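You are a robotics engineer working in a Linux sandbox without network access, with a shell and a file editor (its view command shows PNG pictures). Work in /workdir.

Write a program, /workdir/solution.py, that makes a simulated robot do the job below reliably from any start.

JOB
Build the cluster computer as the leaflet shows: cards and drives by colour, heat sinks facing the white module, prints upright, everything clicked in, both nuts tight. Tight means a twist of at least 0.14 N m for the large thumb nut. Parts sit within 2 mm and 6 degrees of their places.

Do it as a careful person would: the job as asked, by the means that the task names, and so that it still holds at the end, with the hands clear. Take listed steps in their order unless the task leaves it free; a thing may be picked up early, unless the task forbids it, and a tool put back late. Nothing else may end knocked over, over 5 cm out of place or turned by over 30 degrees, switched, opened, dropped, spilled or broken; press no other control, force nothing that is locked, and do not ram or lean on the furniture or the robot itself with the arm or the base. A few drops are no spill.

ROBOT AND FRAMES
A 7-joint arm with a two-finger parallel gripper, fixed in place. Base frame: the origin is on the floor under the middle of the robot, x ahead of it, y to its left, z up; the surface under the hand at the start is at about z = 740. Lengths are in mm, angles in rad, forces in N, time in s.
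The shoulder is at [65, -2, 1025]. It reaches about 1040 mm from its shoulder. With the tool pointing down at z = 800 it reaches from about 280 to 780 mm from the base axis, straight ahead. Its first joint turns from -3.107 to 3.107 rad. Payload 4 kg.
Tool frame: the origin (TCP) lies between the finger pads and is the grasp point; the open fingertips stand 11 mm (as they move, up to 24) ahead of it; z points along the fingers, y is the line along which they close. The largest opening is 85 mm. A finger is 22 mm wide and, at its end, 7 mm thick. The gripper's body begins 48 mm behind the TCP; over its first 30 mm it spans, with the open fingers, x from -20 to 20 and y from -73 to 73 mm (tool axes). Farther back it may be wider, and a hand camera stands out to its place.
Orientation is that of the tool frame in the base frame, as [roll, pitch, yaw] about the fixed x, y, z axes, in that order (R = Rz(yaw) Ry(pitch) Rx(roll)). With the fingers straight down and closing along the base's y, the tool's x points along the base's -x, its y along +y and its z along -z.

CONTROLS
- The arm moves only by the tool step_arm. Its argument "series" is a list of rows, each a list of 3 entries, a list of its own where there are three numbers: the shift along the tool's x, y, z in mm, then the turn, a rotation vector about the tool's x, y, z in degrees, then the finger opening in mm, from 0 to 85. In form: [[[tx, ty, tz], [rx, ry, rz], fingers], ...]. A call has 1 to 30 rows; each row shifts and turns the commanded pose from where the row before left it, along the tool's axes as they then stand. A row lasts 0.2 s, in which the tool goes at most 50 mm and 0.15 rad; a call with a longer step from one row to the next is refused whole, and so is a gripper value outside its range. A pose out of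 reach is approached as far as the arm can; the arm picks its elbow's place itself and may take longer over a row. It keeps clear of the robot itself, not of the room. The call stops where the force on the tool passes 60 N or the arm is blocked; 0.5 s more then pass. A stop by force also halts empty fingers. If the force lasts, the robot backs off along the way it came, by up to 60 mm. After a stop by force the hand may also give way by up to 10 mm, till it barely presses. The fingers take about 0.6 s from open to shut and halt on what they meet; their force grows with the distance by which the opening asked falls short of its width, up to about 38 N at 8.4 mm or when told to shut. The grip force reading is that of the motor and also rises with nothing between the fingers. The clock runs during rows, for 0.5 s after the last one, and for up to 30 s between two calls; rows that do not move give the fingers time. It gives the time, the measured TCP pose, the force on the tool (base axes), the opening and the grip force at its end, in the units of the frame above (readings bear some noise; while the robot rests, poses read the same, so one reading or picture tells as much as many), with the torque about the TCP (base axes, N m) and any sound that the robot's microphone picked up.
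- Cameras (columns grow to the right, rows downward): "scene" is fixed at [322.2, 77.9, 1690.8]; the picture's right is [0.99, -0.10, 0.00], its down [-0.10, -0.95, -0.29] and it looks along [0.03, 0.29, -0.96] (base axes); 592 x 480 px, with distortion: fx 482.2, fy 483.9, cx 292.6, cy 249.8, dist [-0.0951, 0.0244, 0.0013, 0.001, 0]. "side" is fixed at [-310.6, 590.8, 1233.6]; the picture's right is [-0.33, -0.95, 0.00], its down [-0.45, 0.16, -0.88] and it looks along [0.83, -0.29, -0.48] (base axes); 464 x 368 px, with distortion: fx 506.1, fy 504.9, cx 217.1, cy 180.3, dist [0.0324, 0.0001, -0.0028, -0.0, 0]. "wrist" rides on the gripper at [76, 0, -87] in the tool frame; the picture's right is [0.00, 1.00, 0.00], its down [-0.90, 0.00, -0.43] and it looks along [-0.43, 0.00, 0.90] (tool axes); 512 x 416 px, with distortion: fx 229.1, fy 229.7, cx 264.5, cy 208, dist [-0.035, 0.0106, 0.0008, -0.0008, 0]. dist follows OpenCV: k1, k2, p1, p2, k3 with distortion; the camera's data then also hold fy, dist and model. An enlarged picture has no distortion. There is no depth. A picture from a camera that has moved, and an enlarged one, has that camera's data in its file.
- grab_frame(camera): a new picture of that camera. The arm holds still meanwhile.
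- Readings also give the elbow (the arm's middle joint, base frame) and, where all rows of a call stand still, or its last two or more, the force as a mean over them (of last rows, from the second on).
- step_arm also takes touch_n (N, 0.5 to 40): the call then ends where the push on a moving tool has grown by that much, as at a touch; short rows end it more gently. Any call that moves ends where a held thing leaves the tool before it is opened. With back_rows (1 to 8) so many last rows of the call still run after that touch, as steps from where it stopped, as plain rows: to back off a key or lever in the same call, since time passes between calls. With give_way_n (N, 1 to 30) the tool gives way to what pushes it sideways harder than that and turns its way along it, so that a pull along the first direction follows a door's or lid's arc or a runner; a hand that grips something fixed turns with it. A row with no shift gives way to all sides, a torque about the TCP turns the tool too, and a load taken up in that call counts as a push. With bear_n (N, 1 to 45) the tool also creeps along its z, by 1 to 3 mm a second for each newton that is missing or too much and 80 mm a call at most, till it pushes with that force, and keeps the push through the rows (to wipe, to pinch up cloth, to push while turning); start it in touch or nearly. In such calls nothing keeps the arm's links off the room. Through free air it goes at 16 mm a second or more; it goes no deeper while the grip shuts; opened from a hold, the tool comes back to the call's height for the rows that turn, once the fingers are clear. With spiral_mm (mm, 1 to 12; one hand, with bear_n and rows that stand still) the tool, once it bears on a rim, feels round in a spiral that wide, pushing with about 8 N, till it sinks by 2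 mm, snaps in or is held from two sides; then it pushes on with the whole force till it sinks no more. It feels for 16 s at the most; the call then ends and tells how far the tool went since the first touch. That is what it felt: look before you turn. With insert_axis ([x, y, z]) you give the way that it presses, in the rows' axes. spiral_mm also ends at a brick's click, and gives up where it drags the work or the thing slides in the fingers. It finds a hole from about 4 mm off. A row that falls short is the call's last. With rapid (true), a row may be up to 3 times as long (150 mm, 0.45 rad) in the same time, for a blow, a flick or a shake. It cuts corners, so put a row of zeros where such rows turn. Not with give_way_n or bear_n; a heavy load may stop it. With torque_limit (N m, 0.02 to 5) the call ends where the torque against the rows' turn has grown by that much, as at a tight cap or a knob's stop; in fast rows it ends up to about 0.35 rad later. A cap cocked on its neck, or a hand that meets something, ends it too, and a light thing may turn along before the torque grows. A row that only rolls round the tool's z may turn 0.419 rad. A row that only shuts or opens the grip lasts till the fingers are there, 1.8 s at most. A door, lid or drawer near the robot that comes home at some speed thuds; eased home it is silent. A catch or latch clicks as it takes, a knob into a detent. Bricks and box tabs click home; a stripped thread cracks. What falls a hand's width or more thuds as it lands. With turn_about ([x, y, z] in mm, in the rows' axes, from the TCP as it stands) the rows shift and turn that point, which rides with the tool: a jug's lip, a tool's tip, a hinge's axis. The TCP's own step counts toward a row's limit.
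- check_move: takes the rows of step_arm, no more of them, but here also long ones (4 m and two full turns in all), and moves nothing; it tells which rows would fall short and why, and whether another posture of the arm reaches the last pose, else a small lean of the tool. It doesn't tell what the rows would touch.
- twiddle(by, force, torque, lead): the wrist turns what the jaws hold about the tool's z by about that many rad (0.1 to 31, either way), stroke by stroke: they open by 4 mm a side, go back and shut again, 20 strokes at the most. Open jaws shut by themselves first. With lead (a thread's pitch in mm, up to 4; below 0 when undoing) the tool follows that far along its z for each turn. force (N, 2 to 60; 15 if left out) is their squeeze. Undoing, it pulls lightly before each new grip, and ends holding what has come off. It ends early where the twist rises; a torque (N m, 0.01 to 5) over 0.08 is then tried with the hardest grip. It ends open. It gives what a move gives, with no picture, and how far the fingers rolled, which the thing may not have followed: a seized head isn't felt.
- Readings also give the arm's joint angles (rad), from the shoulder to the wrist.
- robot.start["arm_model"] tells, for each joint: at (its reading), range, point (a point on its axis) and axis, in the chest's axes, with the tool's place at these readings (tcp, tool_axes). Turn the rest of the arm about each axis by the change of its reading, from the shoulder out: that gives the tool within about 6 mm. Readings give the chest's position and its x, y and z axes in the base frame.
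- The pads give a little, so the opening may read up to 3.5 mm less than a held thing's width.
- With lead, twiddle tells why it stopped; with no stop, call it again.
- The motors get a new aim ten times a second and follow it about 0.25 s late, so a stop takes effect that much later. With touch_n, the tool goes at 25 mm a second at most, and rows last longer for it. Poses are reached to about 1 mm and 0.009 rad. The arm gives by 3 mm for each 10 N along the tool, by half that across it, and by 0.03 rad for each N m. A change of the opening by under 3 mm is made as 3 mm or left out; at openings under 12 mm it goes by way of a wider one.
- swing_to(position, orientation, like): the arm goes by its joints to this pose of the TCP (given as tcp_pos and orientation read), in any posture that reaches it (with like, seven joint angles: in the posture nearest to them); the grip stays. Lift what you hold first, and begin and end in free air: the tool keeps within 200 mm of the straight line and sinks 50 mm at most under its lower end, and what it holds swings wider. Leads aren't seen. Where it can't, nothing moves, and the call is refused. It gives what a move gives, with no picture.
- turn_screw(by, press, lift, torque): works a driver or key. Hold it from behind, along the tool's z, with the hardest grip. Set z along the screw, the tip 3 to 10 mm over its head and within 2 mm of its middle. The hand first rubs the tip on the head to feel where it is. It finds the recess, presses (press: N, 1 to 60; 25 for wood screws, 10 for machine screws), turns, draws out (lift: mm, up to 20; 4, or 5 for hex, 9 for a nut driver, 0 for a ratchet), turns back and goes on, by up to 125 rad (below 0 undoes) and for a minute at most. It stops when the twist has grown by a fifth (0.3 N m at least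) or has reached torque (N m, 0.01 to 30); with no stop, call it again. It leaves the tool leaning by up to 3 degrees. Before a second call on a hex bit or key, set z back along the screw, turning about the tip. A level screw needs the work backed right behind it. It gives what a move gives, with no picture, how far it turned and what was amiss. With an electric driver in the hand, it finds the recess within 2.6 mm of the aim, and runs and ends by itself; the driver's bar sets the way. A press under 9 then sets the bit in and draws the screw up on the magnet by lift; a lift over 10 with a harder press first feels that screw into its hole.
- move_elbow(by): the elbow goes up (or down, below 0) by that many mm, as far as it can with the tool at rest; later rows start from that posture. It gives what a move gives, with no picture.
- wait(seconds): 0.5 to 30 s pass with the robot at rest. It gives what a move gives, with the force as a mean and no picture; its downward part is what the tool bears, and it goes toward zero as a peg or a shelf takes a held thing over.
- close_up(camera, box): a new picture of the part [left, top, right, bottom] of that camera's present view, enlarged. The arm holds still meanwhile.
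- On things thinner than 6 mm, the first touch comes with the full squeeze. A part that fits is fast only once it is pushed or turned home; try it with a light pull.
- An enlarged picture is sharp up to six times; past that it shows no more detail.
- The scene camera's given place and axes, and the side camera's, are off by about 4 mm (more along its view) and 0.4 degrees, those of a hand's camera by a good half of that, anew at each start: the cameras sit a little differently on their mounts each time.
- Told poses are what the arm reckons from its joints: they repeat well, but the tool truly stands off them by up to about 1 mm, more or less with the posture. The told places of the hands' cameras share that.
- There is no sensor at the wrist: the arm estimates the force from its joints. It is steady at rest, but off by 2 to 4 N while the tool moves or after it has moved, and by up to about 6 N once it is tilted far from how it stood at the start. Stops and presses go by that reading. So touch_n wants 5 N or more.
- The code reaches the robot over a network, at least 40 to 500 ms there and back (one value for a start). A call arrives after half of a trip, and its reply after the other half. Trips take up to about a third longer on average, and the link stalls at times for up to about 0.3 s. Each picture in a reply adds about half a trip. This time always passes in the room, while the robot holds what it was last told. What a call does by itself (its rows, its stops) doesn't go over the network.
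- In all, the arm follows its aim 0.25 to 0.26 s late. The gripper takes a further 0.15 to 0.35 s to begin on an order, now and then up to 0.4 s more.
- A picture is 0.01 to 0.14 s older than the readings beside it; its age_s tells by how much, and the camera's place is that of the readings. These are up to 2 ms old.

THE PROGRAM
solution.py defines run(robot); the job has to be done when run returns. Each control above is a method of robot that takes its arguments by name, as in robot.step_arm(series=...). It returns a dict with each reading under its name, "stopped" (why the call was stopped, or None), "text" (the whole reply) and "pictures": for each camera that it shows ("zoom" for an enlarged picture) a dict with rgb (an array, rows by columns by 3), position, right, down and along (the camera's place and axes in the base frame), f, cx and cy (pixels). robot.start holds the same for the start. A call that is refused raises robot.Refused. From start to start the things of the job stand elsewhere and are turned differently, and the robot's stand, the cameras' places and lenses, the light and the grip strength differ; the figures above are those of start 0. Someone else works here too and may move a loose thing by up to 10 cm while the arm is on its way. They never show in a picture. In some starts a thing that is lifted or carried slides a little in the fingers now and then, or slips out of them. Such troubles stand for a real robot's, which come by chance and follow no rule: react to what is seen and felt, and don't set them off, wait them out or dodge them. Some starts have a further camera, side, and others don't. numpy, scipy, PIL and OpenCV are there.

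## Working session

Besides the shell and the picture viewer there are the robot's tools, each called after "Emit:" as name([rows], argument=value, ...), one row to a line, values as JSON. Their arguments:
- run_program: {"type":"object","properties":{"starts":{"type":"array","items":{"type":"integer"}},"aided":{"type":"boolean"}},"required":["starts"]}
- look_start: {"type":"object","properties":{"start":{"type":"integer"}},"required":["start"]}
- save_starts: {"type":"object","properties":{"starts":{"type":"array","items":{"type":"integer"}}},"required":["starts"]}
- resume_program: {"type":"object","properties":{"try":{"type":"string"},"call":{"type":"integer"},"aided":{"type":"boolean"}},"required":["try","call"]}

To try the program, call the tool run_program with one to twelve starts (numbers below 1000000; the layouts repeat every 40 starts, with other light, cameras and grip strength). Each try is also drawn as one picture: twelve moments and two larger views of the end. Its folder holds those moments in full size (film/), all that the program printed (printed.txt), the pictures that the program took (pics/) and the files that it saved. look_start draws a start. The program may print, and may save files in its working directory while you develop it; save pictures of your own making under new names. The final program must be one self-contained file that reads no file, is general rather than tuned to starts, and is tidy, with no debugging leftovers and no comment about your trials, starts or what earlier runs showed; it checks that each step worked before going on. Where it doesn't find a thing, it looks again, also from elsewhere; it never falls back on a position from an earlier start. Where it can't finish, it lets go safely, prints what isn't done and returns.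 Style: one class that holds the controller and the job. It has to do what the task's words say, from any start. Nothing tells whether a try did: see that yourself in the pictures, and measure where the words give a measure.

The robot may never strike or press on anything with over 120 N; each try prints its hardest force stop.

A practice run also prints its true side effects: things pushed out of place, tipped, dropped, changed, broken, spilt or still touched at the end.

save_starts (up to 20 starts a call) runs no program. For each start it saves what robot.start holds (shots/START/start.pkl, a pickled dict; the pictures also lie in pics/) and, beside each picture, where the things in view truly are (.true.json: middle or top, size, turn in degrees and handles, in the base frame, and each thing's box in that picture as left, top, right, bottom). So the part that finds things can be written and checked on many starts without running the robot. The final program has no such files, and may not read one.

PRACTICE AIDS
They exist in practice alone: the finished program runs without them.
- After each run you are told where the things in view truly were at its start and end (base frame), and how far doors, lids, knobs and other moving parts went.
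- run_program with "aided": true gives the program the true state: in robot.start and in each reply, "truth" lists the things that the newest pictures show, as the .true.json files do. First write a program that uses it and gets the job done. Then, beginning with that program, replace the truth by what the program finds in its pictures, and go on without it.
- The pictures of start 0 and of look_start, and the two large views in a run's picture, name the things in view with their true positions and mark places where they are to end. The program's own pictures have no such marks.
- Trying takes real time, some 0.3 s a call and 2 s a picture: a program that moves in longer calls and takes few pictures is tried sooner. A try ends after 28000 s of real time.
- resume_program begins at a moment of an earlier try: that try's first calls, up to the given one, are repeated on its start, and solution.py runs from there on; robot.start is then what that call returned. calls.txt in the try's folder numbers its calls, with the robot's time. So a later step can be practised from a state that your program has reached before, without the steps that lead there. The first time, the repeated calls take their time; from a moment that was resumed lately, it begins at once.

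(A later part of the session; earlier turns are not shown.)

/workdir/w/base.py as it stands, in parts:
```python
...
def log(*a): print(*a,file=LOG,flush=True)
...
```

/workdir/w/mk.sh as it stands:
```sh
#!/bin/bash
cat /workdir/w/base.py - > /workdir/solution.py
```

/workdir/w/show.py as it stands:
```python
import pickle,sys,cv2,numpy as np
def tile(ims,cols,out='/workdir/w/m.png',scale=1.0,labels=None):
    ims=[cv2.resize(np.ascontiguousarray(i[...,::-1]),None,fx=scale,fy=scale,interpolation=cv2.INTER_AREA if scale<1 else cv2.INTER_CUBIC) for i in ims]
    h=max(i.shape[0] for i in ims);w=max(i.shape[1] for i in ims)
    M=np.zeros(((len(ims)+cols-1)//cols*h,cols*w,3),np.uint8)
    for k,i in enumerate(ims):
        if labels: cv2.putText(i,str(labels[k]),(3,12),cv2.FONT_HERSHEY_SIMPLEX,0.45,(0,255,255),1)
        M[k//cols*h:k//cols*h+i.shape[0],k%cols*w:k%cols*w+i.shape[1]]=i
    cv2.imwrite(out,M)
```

View /workdir/w/m.png

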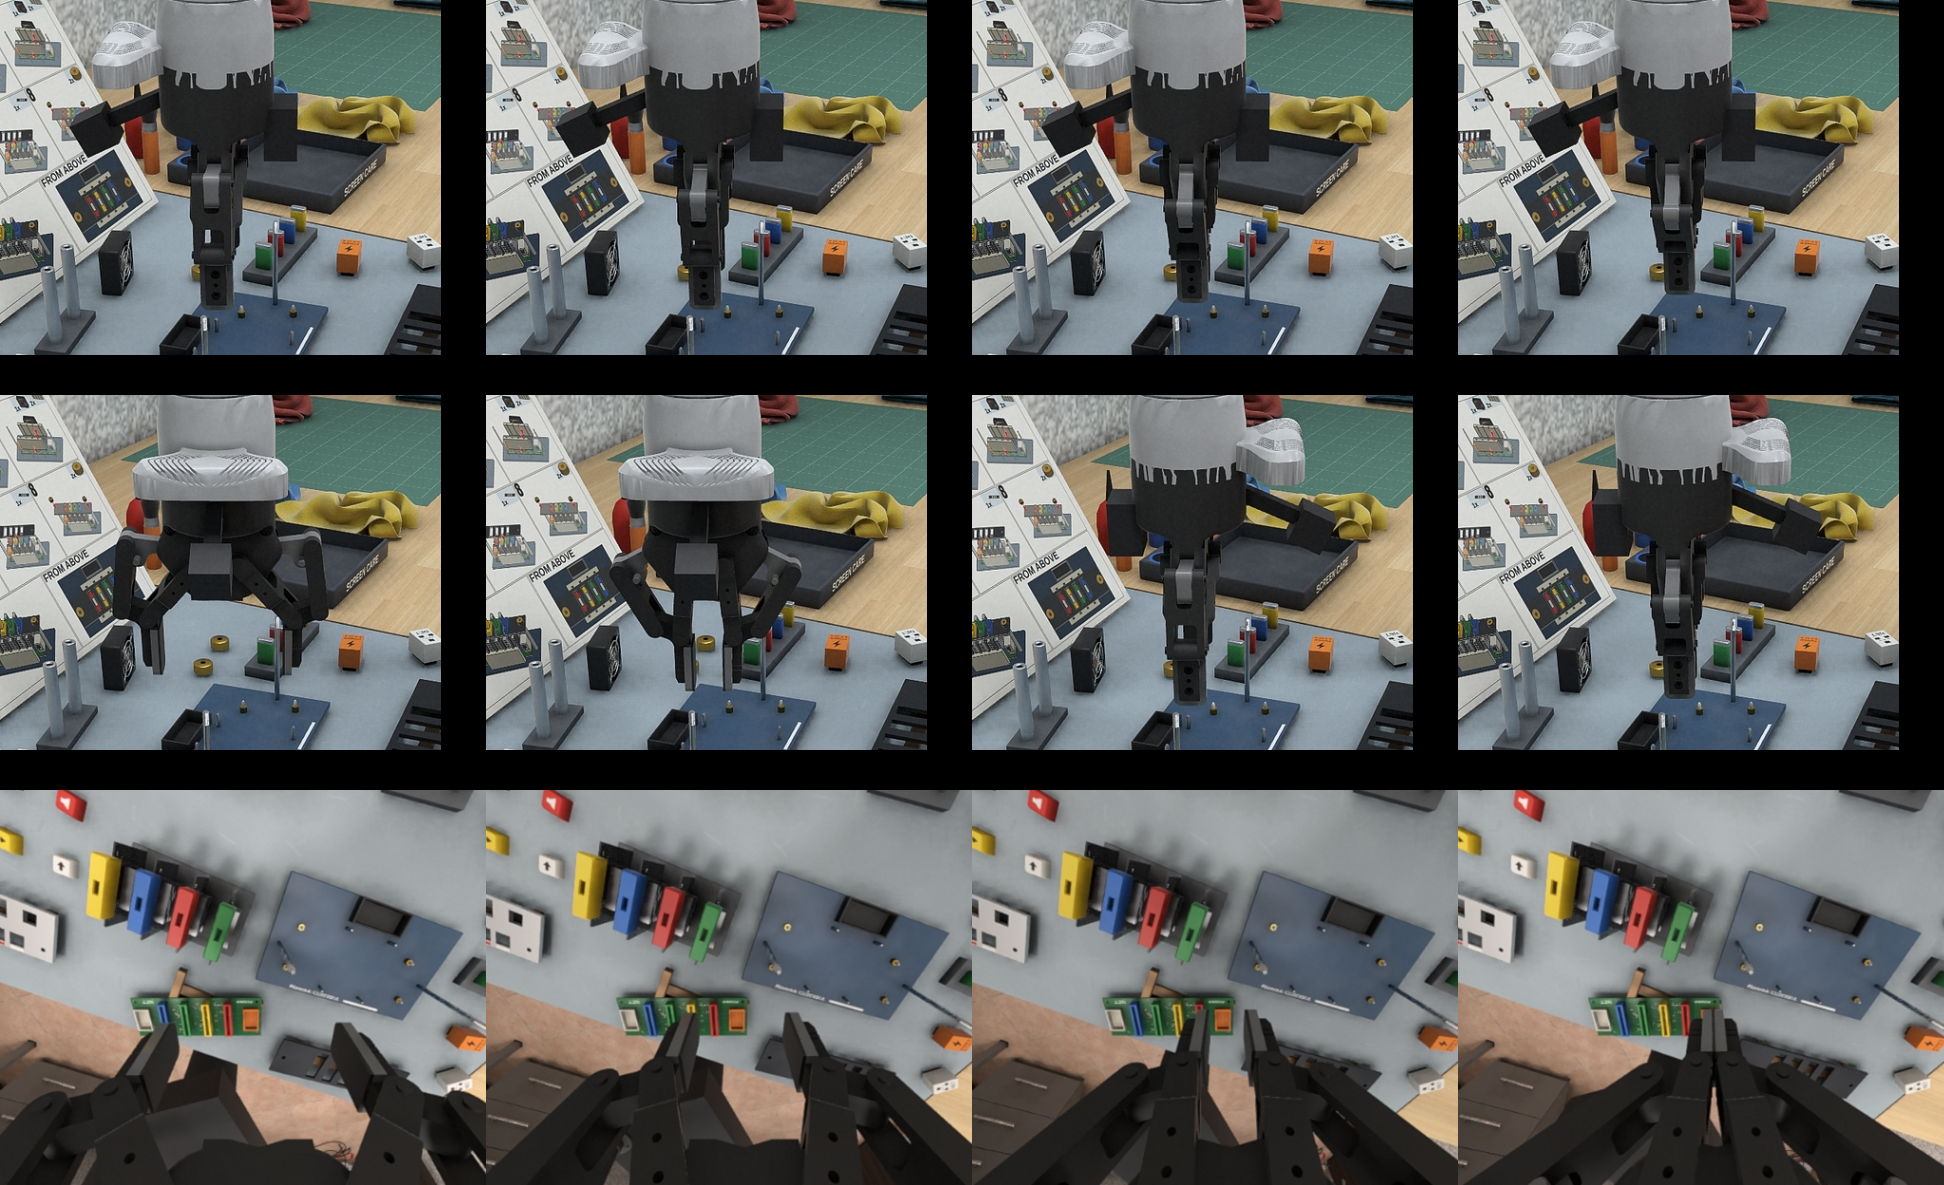

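```bash
cd /workdir
python3 - <<'E'
import sys,glob; sys.path.insert(0,'/workdir/w')
from show import *
from scipy.spatial.transform import Rotation as Rot
ims=[]
M=[]
for s in range(40):
    d=pickle.load(open(f'shots/{s}/start.pkl','rb')); w=d['pictures']['wrist']
    R=Rot.from_euler('xyz',d['orientation']).as_matrix()
    M.append(np.r_[R.T@(w['position']-d['tcp_pos']),R.T@w['along'],R.T@w['right'],w['cx'],w['cy'],w['f']])
    ims.append(w['rgb'][:330])
M=np.array(M); np.set_printoptions(suppress=True,precision=4); print(M.mean(0),M.std(0))
tile(ims[1::2],5,scale=0.75,labels=list(range(1,40,2)))
E
```

```text
[ 75.6195   0.0603 -87.8413  -0.4302   0.0002   0.9028   0.0004   1.
   0.     264.5    208.     229.1   ] [0.4455 0.5753 0.2218 0.0011 0.0011 0.0005 0.0011 0.     0.0012 0.
 0.     0.    ]
```

View /workdir/w/m.png

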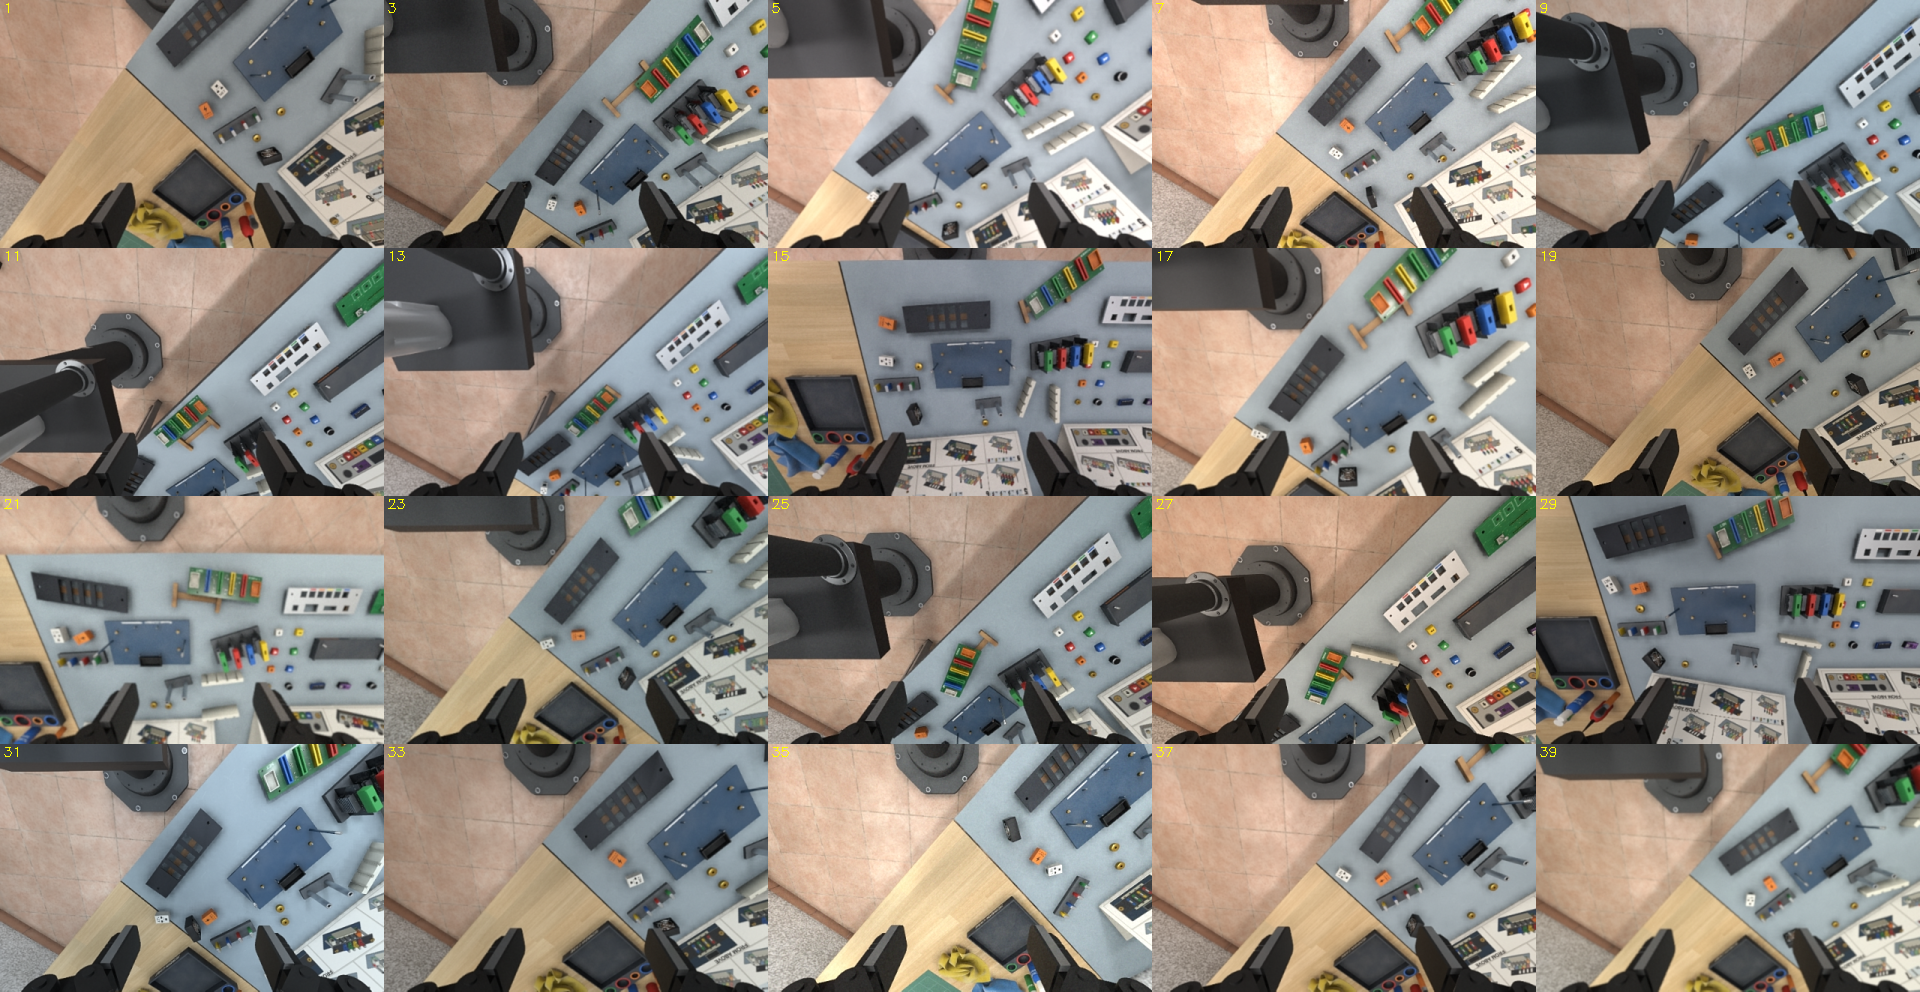

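```bash
cd /workdir; mkdir -p src; cat > src/a_geom.py <<'E'
"""Builds the cluster computer of the leaflet, guided by the wrist camera."""
from types import SimpleNamespace

import cv2
import numpy as np
from scipy.spatial.transform import Rotation

X, Y, Z = np.eye(3)


# ---------------------------------------------------------------- poses (4 x 4 matrices, mm)

def pose(at=(0, 0, 0), turn=(0, 0, 0)):
    """A pose from a place and a rotation vector or matrix."""
    out = np.eye(4)
    turn = np.asarray(turn, float)
    out[:3, :3] = turn if turn.ndim == 2 else cv2.Rodrigues(turn)[0]
    out[:3, 3] = at
    return out


def inv(frame):
    return pose(-frame[:3, :3].T @ frame[:3, 3], frame[:3, :3].T)


def apply(frame, points):
    return np.asarray(points, float) @ frame[:3, :3].T + frame[:3, 3]


def offset(frame, other):
    """Shift and rotation vector that lead from one pose to another, in the axes of the first."""
    step = inv(frame) @ other
    return np.r_[step[:3, 3], Rotation.from_matrix(step[:3, :3]).as_rotvec()]


def moved(frame, step):
    return frame @ pose(step[:3], step[3:])


def raised(frame, height):
    return pose(height * Z) @ frame


def heading(frame):
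    return np.arctan2(frame[1, 0], frame[0, 0])


def wrap(angle):
    return (angle + np.pi) % (2 * np.pi) - np.pi


def pointing_down(at, yaw, pitch=0.0):
    """A tool pose with the fingers down and the camera's side toward yaw."""
    return pose(at, yaw * Z) @ pose(turn=np.pi * X) @ pose(turn=pitch * Y)


def norm(vectors):
    return np.linalg.norm(vectors, axis=-1)


def unit(vectors):
    return vectors / np.maximum(norm(vectors), 1e-9)[..., None]


# ---------------------------------------------------------------- shapes
# An edge is an array of samples: place, the normals of its two faces, rounding, and its weight
# where it is an outline and where it is a crease.

def edge(places, first, second, rounding=0.0, outline=1.0, crease=1.0):
    out = np.empty((len(places), 12))
    out[:, :3], out[:, 3:6], out[:, 6:9] = places, first, second
    out[:, 9:] = rounding, outline, crease
    return out


def line(start, end, first, second, rounding=0.0, outline=1.0, crease=1.0, spacing=2.0):
    start, end = np.asarray(start, float), np.asarray(end, float)
    length = norm(end - start)
    margin = min(0.8 + rounding, 0.35 * length) / length
    shares = np.linspace(margin, 1 - margin, int(np.clip(length / spacing, 2, 30)))
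    return edge(start + shares[:, None] * (end - start), first, second, rounding, outline, crease)


def ring(centre, radius, face=Z, wall=1.0, rounding=0.0, crease=1.0):
    """A circle on a level face; wall is 1 round a peg and -1 in a hole."""
    angles = np.linspace(0, 2 * np.pi, int(np.clip(6 * radius, 12, 40)), endpoint=False)
    out = np.c_[np.cos(angles), np.sin(angles), 0 * angles]
    return edge(centre + radius * out, face, wall * out, rounding, 1.0, crease)


def window(centre, width, depth, weight=1.0):
    """The rim of a rectangular opening or print in a top face."""
    centre, a, b = np.asarray(centre, float), width / 2 * X, depth / 2 * Y
    return np.vstack([line(centre + s * out - along, centre + s * out + along, Z, -s * unit(out), 0, weight, weight)
                      for out, along in ((a, b), (b, a)) for s in (-1, 1)])


def block(x, y, width, depth, bottom, top, colour=None, rounding=0.0, crease=1.0, foot=1.0, outline=1.0):
    """A box; foot weighs the edges of its underside."""
    centre, half = np.array([x, y, (bottom + top) / 2]), np.array([width, depth, top - bottom]) / 2
    edges = []
    for i, j, k in ((0, 1, 2), (0, 2, 1), (1, 2, 0)):
        for first in (-np.eye(3)[i], np.eye(3)[i]):
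            for second in (-np.eye(3)[j], np.eye(3)[j]):
                middle, along = centre + (first + second) * half, np.eye(3)[k] * half
                edges.append(line(middle - along, middle + along, first, second, rounding,
                                  foot if second[2] < 0 else outline, crease))
    signs = np.array([(a, b, c) for a in (-1, 1) for b in (-1, 1) for c in (-1, 1)])
    return SimpleNamespace(centre=centre, half=half, round=False, colour=colour, edges=np.vstack(edges),
                           corners=centre + signs * half)


def peg(x, y, diameter, bottom, top, colour=None, crease=1.0, foot=1.0, outline=1.0, rounding=0.0):
    """An upright cylinder."""
    radius = diameter / 2
    rims = [ring(np.array([x, y, top]), radius, Z, 1.0, rounding, crease),
            ring(np.array([x, y, bottom]), radius, -Z, 1.0, rounding, crease)]
    rims[0][:, 10], rims[1][:, 10] = outline, foot
    sides = []
    for first in (-X, X):
        for second in (-Y, Y):
            corner = np.array([x, y, 0]) + radius * (first + second)
            side = line(corner + bottom * Z, corner + top * Z, first, second, 0, outline, 0)
            side[:, 9] = radius
            sides.append(side)
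    return SimpleNamespace(centre=np.array([x, y, (bottom + top) / 2]), round=True, colour=colour,
                           half=np.array([radius, radius, (top - bottom) / 2]), edges=np.vstack(rims + sides),
                           corners=np.vstack(rims)[:, :3])


def shape(solids, marks=()):
    """A rigid thing: its solids, and the further edges on their faces."""
    edges = np.vstack([solid.edges for solid in solids] + list(marks))
    return SimpleNamespace(solids=solids, edges=edges, corners=np.vstack([solid.corners for solid in solids]))


def hidden(points, eye, solids, slack):
    """Which points lie behind solids, grown by slack, as seen from the eye."""
    ray = eye - points
    ray = np.where(abs(ray) < 1e-6, 1e-6, ray)
    out = np.zeros(len(points), bool)
    for solid in solids:
        start, half = points - solid.centre, np.maximum(solid.half + slack, 0.05)
        low, high = (-half - start) / ray, (half - start) / ray
        enter, leave = np.minimum(low, high).max(1), np.maximum(low, high).min(1)
        enter = np.maximum(enter, 0)
        hit = enter < np.minimum(leave, 1)
        if solid.round:
            nearest = np.clip(-(start * ray)[:, :2].sum(1) / (ray[:, :2] ** 2).sum(1), enter, leave)
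            hit &= norm((start + nearest[:, None] * ray)[:, :2]) < half[0]
        out |= hit
    return out


def finger_reach(gap):
    """How far the fingertips stand ahead of the TCP at an opening."""
    return np.sqrt(57.5 ** 2 - (gap / 2 - 5.6) ** 2) - 33.0


def hand_shape(gap):
    """The gripper in the tool frame."""
    tip = finger_reach(gap)
    solids = [block(0, 0, 42, 150, -80, -45)]
    for side in (-1, 1):
        solids += [block(0, side * (gap / 2 + 3.75), 22, 7.5, tip - 38, tip),
                   block(0, side * (gap / 2 + 7), 16, 14, tip - 38, tip - 7),
                   block(0, side * (gap / 4 + 26), 38, gap / 2 + 48, -50, tip - 38)]
    return shape(solids)


# ---------------------------------------------------------------- fitting shapes to pictures

def project(view, points):
    local = apply(inv(view.camera), points)
    return view.centre + view.f * local[..., :2] / np.maximum(local[..., 2:], 1.0)


def sample(image, pixels):
    """The image's values at an array of pixels, n by m by 2."""
    pixels = pixels.astype(np.float32)
    return cv2.remap(image, pixels[..., 0], pixels[..., 1], cv2.INTER_LINEAR, borderMode=cv2.BORDER_REPLICATE)


def edges_in_view(thing, at, view, others=()):
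    """The visible samples of a shape's edges: places and directions in its frame, weights, and their numbers."""
    eye = apply(inv(at), view.camera[:3, 3])
    place, first, second = thing.edges[:, :3], thing.edges[:, 3:6], thing.edges[:, 6:9]
    rounding, outline, crease = thing.edges[:, 9:].T
    axis = place - rounding[:, None] * (first + second)
    ray = unit(eye - axis)
    a, b = (ray * first).sum(1), (ray * second).sum(1)
    both = (a > 0) & (b > 0)
    out = np.where(both[:, None], first + second, abs(b)[:, None] * first + abs(a)[:, None] * second)
    place = axis + rounding[:, None] * unit(out)
    weight = np.where(both, crease, outline) * (np.maximum(a, b) > 0.04)
    pixel = project(view, apply(at, place))
    inside = ((pixel > 4) & (pixel < np.array(view.image.shape[1::-1]) - 5)).all(1)
    keep = np.flatnonzero((weight > 0) & inside)
    keep = keep[~hidden(place[keep], eye, thing.solids, -0.3)]
    for other, frame in list(others) + view.cover:
        there = inv(frame) @ at
        keep = keep[~hidden(apply(there, place[keep]), apply(there, eye), other.solids, 0.0 if other.solids else 0)]
    return place[keep], np.cross(first, second)[keep], weight[keep], keep


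def edge_search(thing, at, view, others, reach):
    """For each visible edge sample, the steps of colour found across it within reach (mm)."""
    place, along, weight, number = edges_in_view(thing, at, view, others)
    if len(place) < 4:
        return None
    points = apply(at, place)
    pixel = project(view, points)
    run = unit(project(view, apply(at, place + 0.1 * along)) - pixel)
    across = np.c_[-run[:, 1], run[:, 0]]
    scale = view.f / apply(inv(view.camera), points)[:, 2]
    span = int(reach * np.median(scale)) + 3
    steps = np.arange(-span, span + 1.0)
    grid = pixel[:, None] + steps[None, :, None] * across[:, None]
    profile = sum(sample(view.image, grid + shift * run[:, None]) for shift in (-1.5, 0, 1.5)) / 3
    slope = norm(profile[:, 2:] - profile[:, :-2])
    left, middle, right = slope[:, :-2], slope[:, 1:-1], slope[:, 2:]
    peak = (middle > left) & (middle >= right)
    where = steps[2:-2] + 0.5 * (left - right) / np.minimum(left - 2 * middle + right, -1e-9)
    strength = peak * np.clip((middle - 0.015) / 0.08, 0, 1) * np.sqrt(middle / slope.max(1, keepdims=True).clip(1e-6))
    return SimpleNamespace(view=view, place=place, pixel=pixel, across=across, scale=scale, weight=weight,
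                           where=where * peak, strength=strength, number=number)


def edge_errors(found, at, width):
    """Each sample's distance (mm) to the step that it most likely belongs to, and the trust in that."""
    shift = ((project(found.view, apply(at, found.place)) - found.pixel) * found.across).sum(1)
    error = (found.where - shift[:, None]) / found.scale[:, None]
    width = np.maximum(width, 0.8 / found.scale)[:, None]
    likely = found.strength * np.exp(-0.5 * (error / width) ** 2)
    total = likely.sum(1)
    return (likely * error).sum(1) / (total + 1e-9), found.weight * total / (total + 0.15)


def edge_slopes(found, at):
    """How each sample moves across its edge (mm) with a small shift and turn of the thing."""
    local = apply(inv(found.view.camera) @ at, found.place)
    across = found.across
    push = np.c_[across, -(across * local[:, :2]).sum(1) / local[:, 2]] @ (inv(found.view.camera) @ at)[:3, :3]
    return np.c_[push, np.cross(found.place, push)]
E
cat > w/dev.py <<'E'
import sys,pickle,glob,json
sys.path.insert(0,'/workdir/w')
from show import tile
import numpy as np
np.set_printoptions(suppress=True,precision=2,linewidth=160)
for f in sorted(glob.glob('/workdir/src/[a-c]_*.py')): exec(compile(open(f).read(),f,'exec'))
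def rawview(pic,gap=85,tool=None,fix=np.eye(4)):
    R=np.c_[pic['right'],pic['down'],pic['along']]; u,_,vt=np.linalg.svd(R)
    told=pose(pic['position'],u@vt)
    img=cv2.GaussianBlur(pic['rgb'].astype(np.float32),(0,0),1.0)
    img=np.log(img+25)
    v=SimpleNamespace(told=told,camera=told@fix,f=pic['f'],centre=np.array([pic['cx'],pic['cy']]),image=img,rgb=pic['rgb'],cover=[])
    if tool is not None: v.cover=[(hand_shape(gap),tool)]; v.tool=tool
    return v
def toolpose(r): return pose(r['tcp_pos'],Rotation.from_euler('xyz',r['orientation']).as_matrix())
def ortho(v,at,xr,yr,z,s):
    xs=np.arange(xr[0],xr[1],1/s); ys=np.arange(yr[1],yr[0],-1/s)
    G=np.stack(list(np.meshgrid(xs,ys))+[np.full((len(ys),len(xs)),float(z))],-1)
    im=sample(v.rgb,project(v,apply(at,G))).copy()
    return im
def grid(im,xr,yr,s,step=10):
    o=im.copy()
    for x in np.arange(np.ceil(xr[0]/step)*step,xr[1],step): cv2.line(o,(int(round((x-xr[0])*s)),0),(int(round((x-xr[0])*s)),9999),(255,255,0) if x else (255,0,0),1)
    for y in np.arange(np.ceil(yr[0]/step)*step,yr[1],step): cv2.line(o,(0,int(round((yr[1]-y)*s))),(9999,int(round((yr[1]-y)*s))),(255,255,0) if y else (255,0,0),1)
    return cv2.addWeighted(o,0.25,im,0.75,0)
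def draw(v,items,s=1,others=(),gain=1.0):
    im=cv2.resize(np.clip(v.rgb*gain,0,255).astype(np.uint8),None,fx=s,fy=s,interpolation=cv2.INTER_CUBIC)
    for th,at in items:
        pl,_,w,_=edges_in_view(th,at,v,[o for o in list(items)+list(others) if o[1] is not at])
        for p in (project(v,apply(at,pl))+0.5)*s-0.5: cv2.circle(im,(int(p[0]*16),int(p[1]*16)),14,(255,0,255),-1,cv2.LINE_AA,4)
    return im
E
python3 - <<'E'
exec(open('/workdir/w/dev.py').read())
S=pickle.load(open('runs/005_start0/shots.pkl','rb'))
V=[rawview(s[2],85,toolpose(s[3])) for s in S]
M=np.array([offset(np.eye(4),inv(v.tool)@v.told) for v in V]); print(M.mean(0),M.std(0)*[1,1,1,57,57,57])
ims=[]
ch=pose([410,380,740],np.radians(-37)*Z)
for i in (0,11): ims.append(grid(ortho(V[i],ch,(-110,110),(-70,70),4,4),(-110,110),(-70,70),4))
bp=pose([208,372,752],np.radians(160)*Z)
for i in (5,16): ims.append(grid(ortho(V[i],bp,(-110,110),(-45,45),2,4),(-110,110),(-45,45),4))
tile(ims,2)
E
```

```text
[ 75.66  -0.02 -88.    -0.35  -0.35   1.54] [0.52 0.62 0.24 0.06 0.06 0.04]
```

View /workdir/w/m.png

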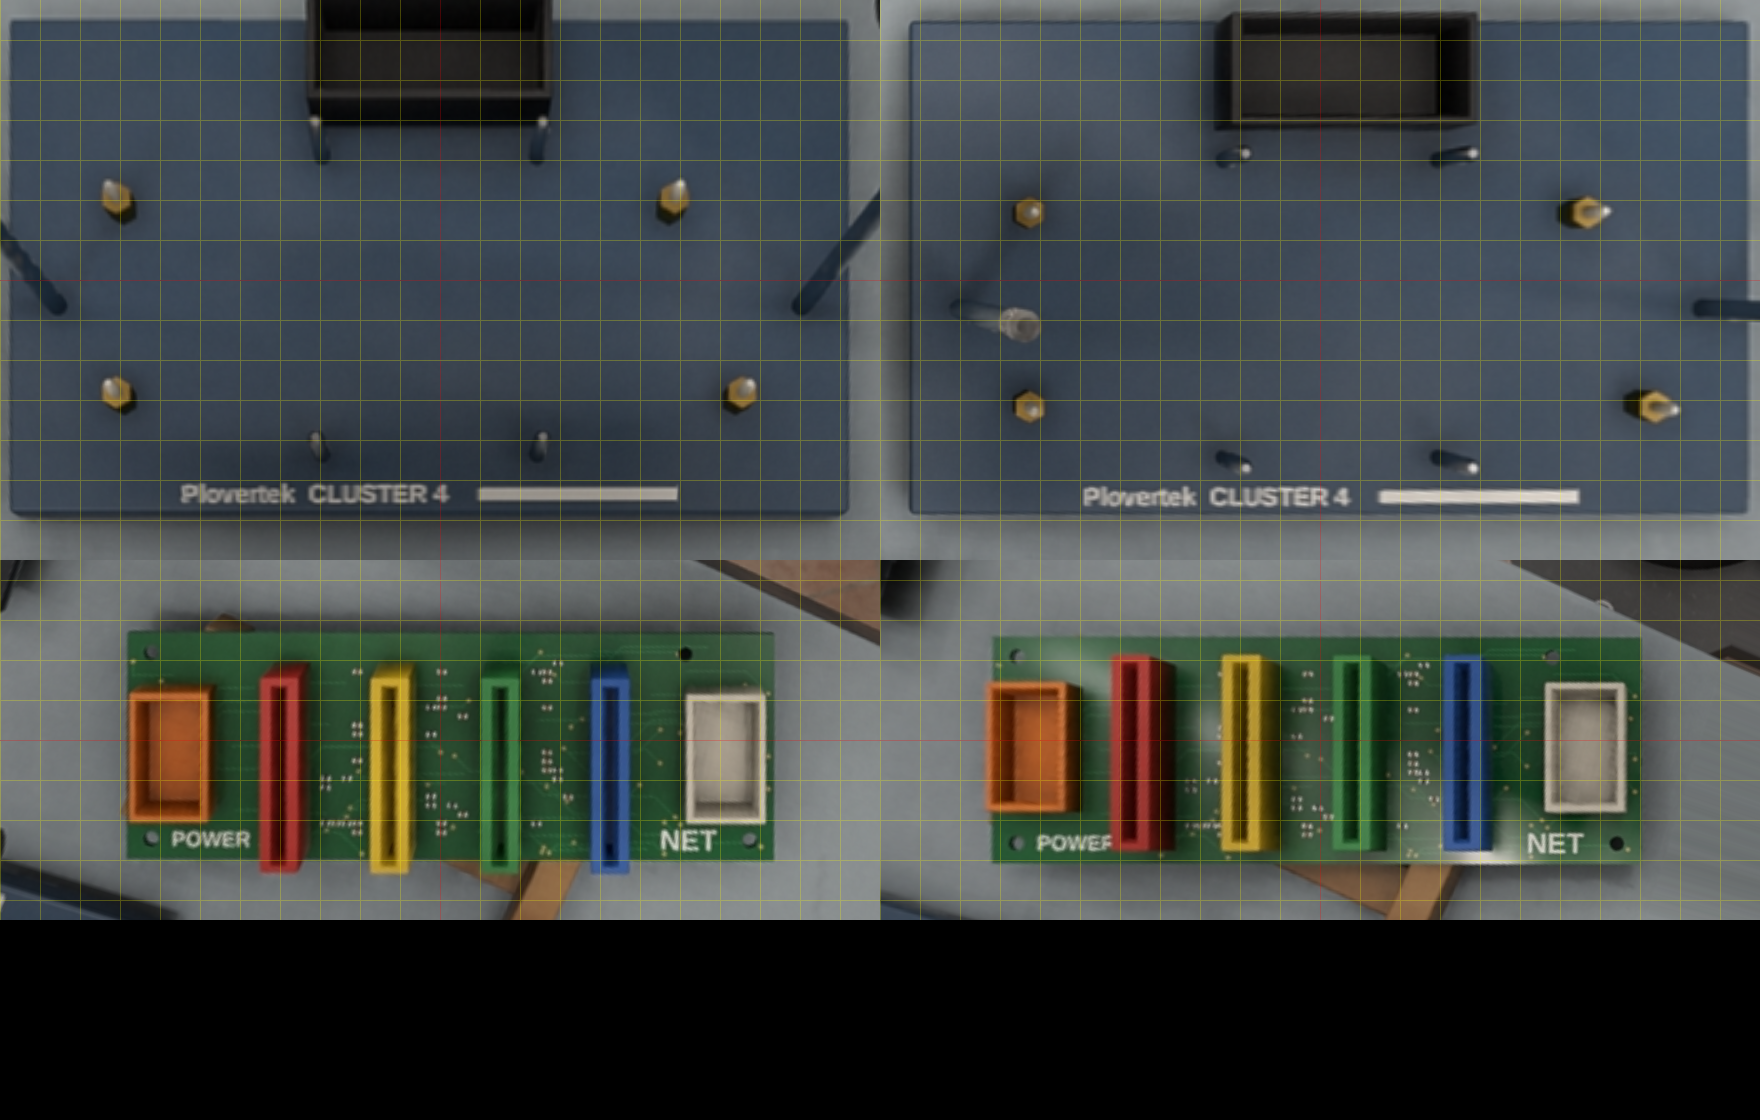

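```bash
cd /workdir; python3 - <<'E'
exec(open('/workdir/w/dev.py').read())
S=pickle.load(open('runs/005_start0/shots.pkl','rb'))
V=[rawview(s[2],85,toolpose(s[3])) for s in S]
M=np.array([offset(np.eye(4),inv(v.tool)@v.told) for v in V]); m=pose(M.mean(0)[:3],M.mean(0)[3:])
for s,v in list(zip(S,V))[::3]:
    pred=v.tool@m
    print(s[0],round(np.degrees(s[1])),v.tool[:3,3],v.told[:3,3]-pred[:3,3],np.degrees(Rotation.from_matrix(v.told[:3,:3]@pred[:3,:3].T).as_rotvec()),s[2]['age_s'])
S=pickle.load(open('runs/006_start0/shots.pkl','rb'))
for s in S:
    v=rawview(s[1],85,toolpose(s[2])); pred=v.tool@m
    print(v.tool[:3,3],v.told[:3,3]-pred[:3,3],np.degrees(Rotation.from_matrix(v.told[:3,:3]@pred[:3,:3].T).as_rotvec()))
E
```

```text
chassis -127 [383.3 345.3 915.8] [0.21 0.77 0.33] [-0.    0.09 -0.06] 0.04
pillar -127 [471.6 479.4 954.8] [0.25 1.04 0.2 ] [-0.02  0.05 -0.02] 0.026
orange -127 [522.6 201.  866.1] [-0.04  0.77  0.2 ] [ 0.05  0.02 -0.07] 0.043
drives -127 [563.9 252.9 889.7] [-0.05  0.29 -0.1 ] [ 0.02  0.04 -0.  ] 0.047
guide -217 [356.9 632.5 931.4] [0.09 0.86 0.2 ] [0.04 0.07 0.03] 0.047
plate -217 [336.3 234.9 892.7] [0.32 1.03 0.02] [-0.07  0.05  0.04] 0.021
white -217 [504.3 148.5 867.4] [ 0.12  1.12 -0.2 ] [-0.   -0.    0.04] 0.043
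nut -217 [571.3 359.8 865.7] [ 0.04  0.71 -0.  ] [-0.01  0.07  0.02] 0.034
pillar -307 [568.3 487.1 944.3] [0.18 0.64 0.02] [-0.01 -0.03  0.01] 0.041
orange -307 [543.7 231.1 865.9] [0.19 0.95 0.1 ] [-0.04  0.07  0.04] 0.021
drives -307 [597.5 295.3 889.9] [0.23 0.66 0.03] [0.03 0.02 0.  ] 0.045
fan -397 [605.7 429.7 904. ] [ 0.22  0.77 -0.1 ] [0.03 0.07 0.02] 0.022
back -397 [233.5 353.1 896.4] [0.35 0.89 0.08] [0.   0.06 0.01] 0.039
cards -397 [284.8 474.9 937.2] [-0.05  0.5   0.05] [ 0.   -0.04  0.03] 0.04
[299.9 420.2 899.7] [0.41 0.94 0.4 ] [-0.03  0.05 -0.  ]
[299.9 420.3 899.8] [0.41 0.84 0.2 ] [-0.04  0.05  0.  ]
[299.9 420.3 899.8] [0.41 0.84 0.3 ] [-0.04  0.05  0.  ]
[299.9 420.3 899.8] [0.41 0.84 0.2 ] [-0.04  0.05  0.  ]
[299.6 421.  900.1] [0.48 0.78 0.05] [-0.04  0.02 -0.03]
[299.6 421.  900.2] [ 0.48  0.78 -0.05] [-0.04  0.01 -0.03]
[300.7 419.5 900.1] [0.26 0.59 0.25] [-0.02  0.08  0.07]
[300.7 419.5 900.1] [0.26 0.59 0.25] [-0.02  0.08  0.07]
```

```bash
cd /workdir; cat >> w/dev.py <<'E'
def bundle(build,P,free,views,at,dofs=(0,1,5),fix=np.eye(4),fixfree=False,widths=(2,1.2,0.8,0.5,0.35,0.25,0.25),per_view=0,verbose=True,others=()):
    """fit model params, pose, hand-eye (and small per-view shifts)"""
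    P=dict(P); nv=len(views); pv=np.zeros((nv,6))
    def cams(fix,pv):
        for v,q in zip(views,pv): v.camera=moved(v.told@fix,q)
    for w in widths:
        cams(fix,pv); th=build(**P)
        F=[edge_search(th,at,v,others,3*w) for v in views]
        for it in range(3):
            cams(fix,pv); th=build(**P)
            A=[];b=[];W=[]
            ths=[build(**{**P,k:P[k]+1e-3}) for k in free]
            for iv,f in enumerate(F):
                if f is None: continue
                def pl(t):
                    eye=apply(inv(at),f.view.camera[:3,3]); e=t.edges[f.number]
                    ax=e[:,:3]-e[:,9:10]*(e[:,3:6]+e[:,6:9]); ray=unit(eye-ax); a=(ray*e[:,3:6]).sum(1); bb=(ray*e[:,6:9]).sum(1)
                    out=np.where(((a>0)&(bb>0))[:,None],e[:,3:6]+e[:,6:9],abs(bb)[:,None]*e[:,3:6]+abs(a)[:,None]*e[:,6:9])
                    return ax+e[:,9:10]*unit(out)
                if len(th.edges)!=(n0:=getattr(f,'n0',len(th.edges))): continue
                f.n0=n0
                f.place=pl(th)
                e,t=edge_errors(f,at,w); J=edge_slopes(f,at)
                Jp=np.array([((pl(x)-f.place)*J[:,:3]).sum(1)/1e-3 if len(x.edges)==n0 else 0*e for x in ths]).reshape(len(free),len(e)).T
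                rel=inv(f.view.camera)@at; loc=apply(rel,f.place); push=J[:,:3]@rel[:3,:3].T
                Jc=-np.c_[push,np.cross(loc,push)]
                Jv=np.zeros((len(e),6*nv)); Jv[:,6*iv:6*iv+6]=Jc
                A.append(np.c_[J[:,list(dofs)],Jp,Jc,Jv]);b.append(e);W.append(t)
            if not A: break
            A=np.vstack(A);b=np.concatenate(b);W=np.concatenate(W)/max(w,0.3)**2
            nd,nf=len(dofs),len(free)
            pri=np.r_[np.full(nd,1e-4),np.full(nf,0.5),(1/np.array([3,3,3,.01,.01,.01])**2 if fixfree else np.full(6,1e12)),np.tile(1/np.array([per_view+1e-6]*3+[per_view/400+1e-9]*3)**2,nv)]
            cur=np.r_[np.zeros(nd+nf),offset(np.eye(4),fix)*fixfree,pv.ravel()]
            H=A.T@(A*W[:,None])+np.diag(pri); d=np.linalg.solve(H,A.T@(W*b)-pri*cur)
            s=np.zeros(6); s[list(dofs)]=d[:nd]; at=moved(at,s)
            for k,x in zip(free,d[nd:nd+nf]): P[k]+=x
            fix=moved(fix,d[nd+nf:nd+nf+6]); pv+=d[nd+nf+6:].reshape(nv,6)
    cams(fix,pv)
    if verbose:
        sd=np.sqrt(np.diag(np.linalg.inv(H)))
        print('at',at[:3,3],np.degrees(Rotation.from_matrix(at[:3,:3]).as_euler('xyz')),'rms',np.sqrt((W*b*b).sum()/W.sum()).round(3),'trust',(W.mean()*max(w,.3)**2).round(2))
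        print(' '.join(f'{k}={P[k]:.2f}' for k in free))
        if fixfree: print('fix',offset(np.eye(4),fix)*[1,1,1,57.3,57.3,57.3])
    return P,at,fix,pv
E
cat > w/m_chassis.py <<'E'
def chassis(W=204,D=120,H=6,y0=9,rx=90,rd=5,rh=98,sx=74,sy=23,sk=60,sh=14,sd=7,px=26,py=36,ph=20,pd=3.5,fy=54,fw=58,fd=25,fh=20,fiw=54,fid=21,bx=35,by=-46,bw=48,bd=3,x0=0):
    S=[block(x0,y0,W,D,0,H,'navy',rounding=0.0,foot=0.3,crease=0.7),block(0,fy,fw,fd,H,fh,'black',crease=0.3)]
    for s in(-1,1):
        S.append(peg(s*rx,0,rd,H,rh))
        for t in(-1,1): S.append(peg(s*px,t*py,pd,H,ph))
    for x,y in((-sx,-sy),(-sx,sy),(sx,-sy),(sk,sy)): S.append(peg(x,y,sd,H,sh))
    return shape(S,[window([bx,by,H],bw,bd),window([0,fy,fh],fiw,fid,0.3)])
E
cat > w/t1.py <<'E'
exec(open('/workdir/w/dev.py').read()); exec(open('/workdir/w/m_chassis.py').read())
import inspect
def defaults(f): return {k:float(v.default) for k,v in inspect.signature(f).parameters.items()}
S=pickle.load(open('runs/005_start0/shots.pkl','rb'))
V=[rawview(s[2],85,toolpose(s[3])) for s in S]
vs=[V[i] for i in (0,11,22,32)]
P=defaults(chassis)
at=pose([410,380,740],np.radians(-37)*Z)@pose([-1.5,-6,0])
P,at,fix,pv=bundle(chassis,P,[],vs,at,(0,1,5),fixfree=True,widths=(4,3,2,1.5))
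P,at,fix,pv=bundle(chassis,P,[k for k in P if k not in('W','H')],vs,at,(0,1,2,5),fix,True,(2,1.5,1,1,.7,.5,.4,.3,.3),per_view=0.1)
print(pv*[1,1,1,57,57,57])
tile([draw(v,[(chassis(**P),at)],2,gain=1.5)[100:700] for v in vs[:3:2]],2,scale=0.95)
E
python3 w/t1.py
```

```text
at [404.56 373.54 740.  ] [  0.     0.   -37.08] rms 0.775 trust 0.74

fix [-1.92  0.83  4.39  0.48 -0.09  0.06]
at [404.2  372.9  744.92] [  0.     0.   -37.02] rms 0.296 trust 0.68
D=119.91 y0=9.97 rx=90.27 rd=4.21 rh=94.29 sx=74.45 sy=23.12 sk=58.42 sh=11.90 sd=6.68 px=26.11 py=36.26 ph=19.95 pd=2.87 fy=56.46 fw=56.58 fd=25.50 fh=15.89 fiw=54.39 fid=24.92 bx=36.10 by=-45.76 bw=48.84 bd=3.43 x0=-0.03
fix [-1.74 -0.24  0.07 -0.1  -0.11  0.03]
[[-0.06 -0.08  0.19  0.02 -0.   -0.  ]
 [ 0.05  0.02 -0.11 -0.01  0.    0.  ]
 [-0.04 -0.02  0.08  0.   -0.    0.01]
 [ 0.05  0.08 -0.16 -0.01  0.   -0.01]]
```

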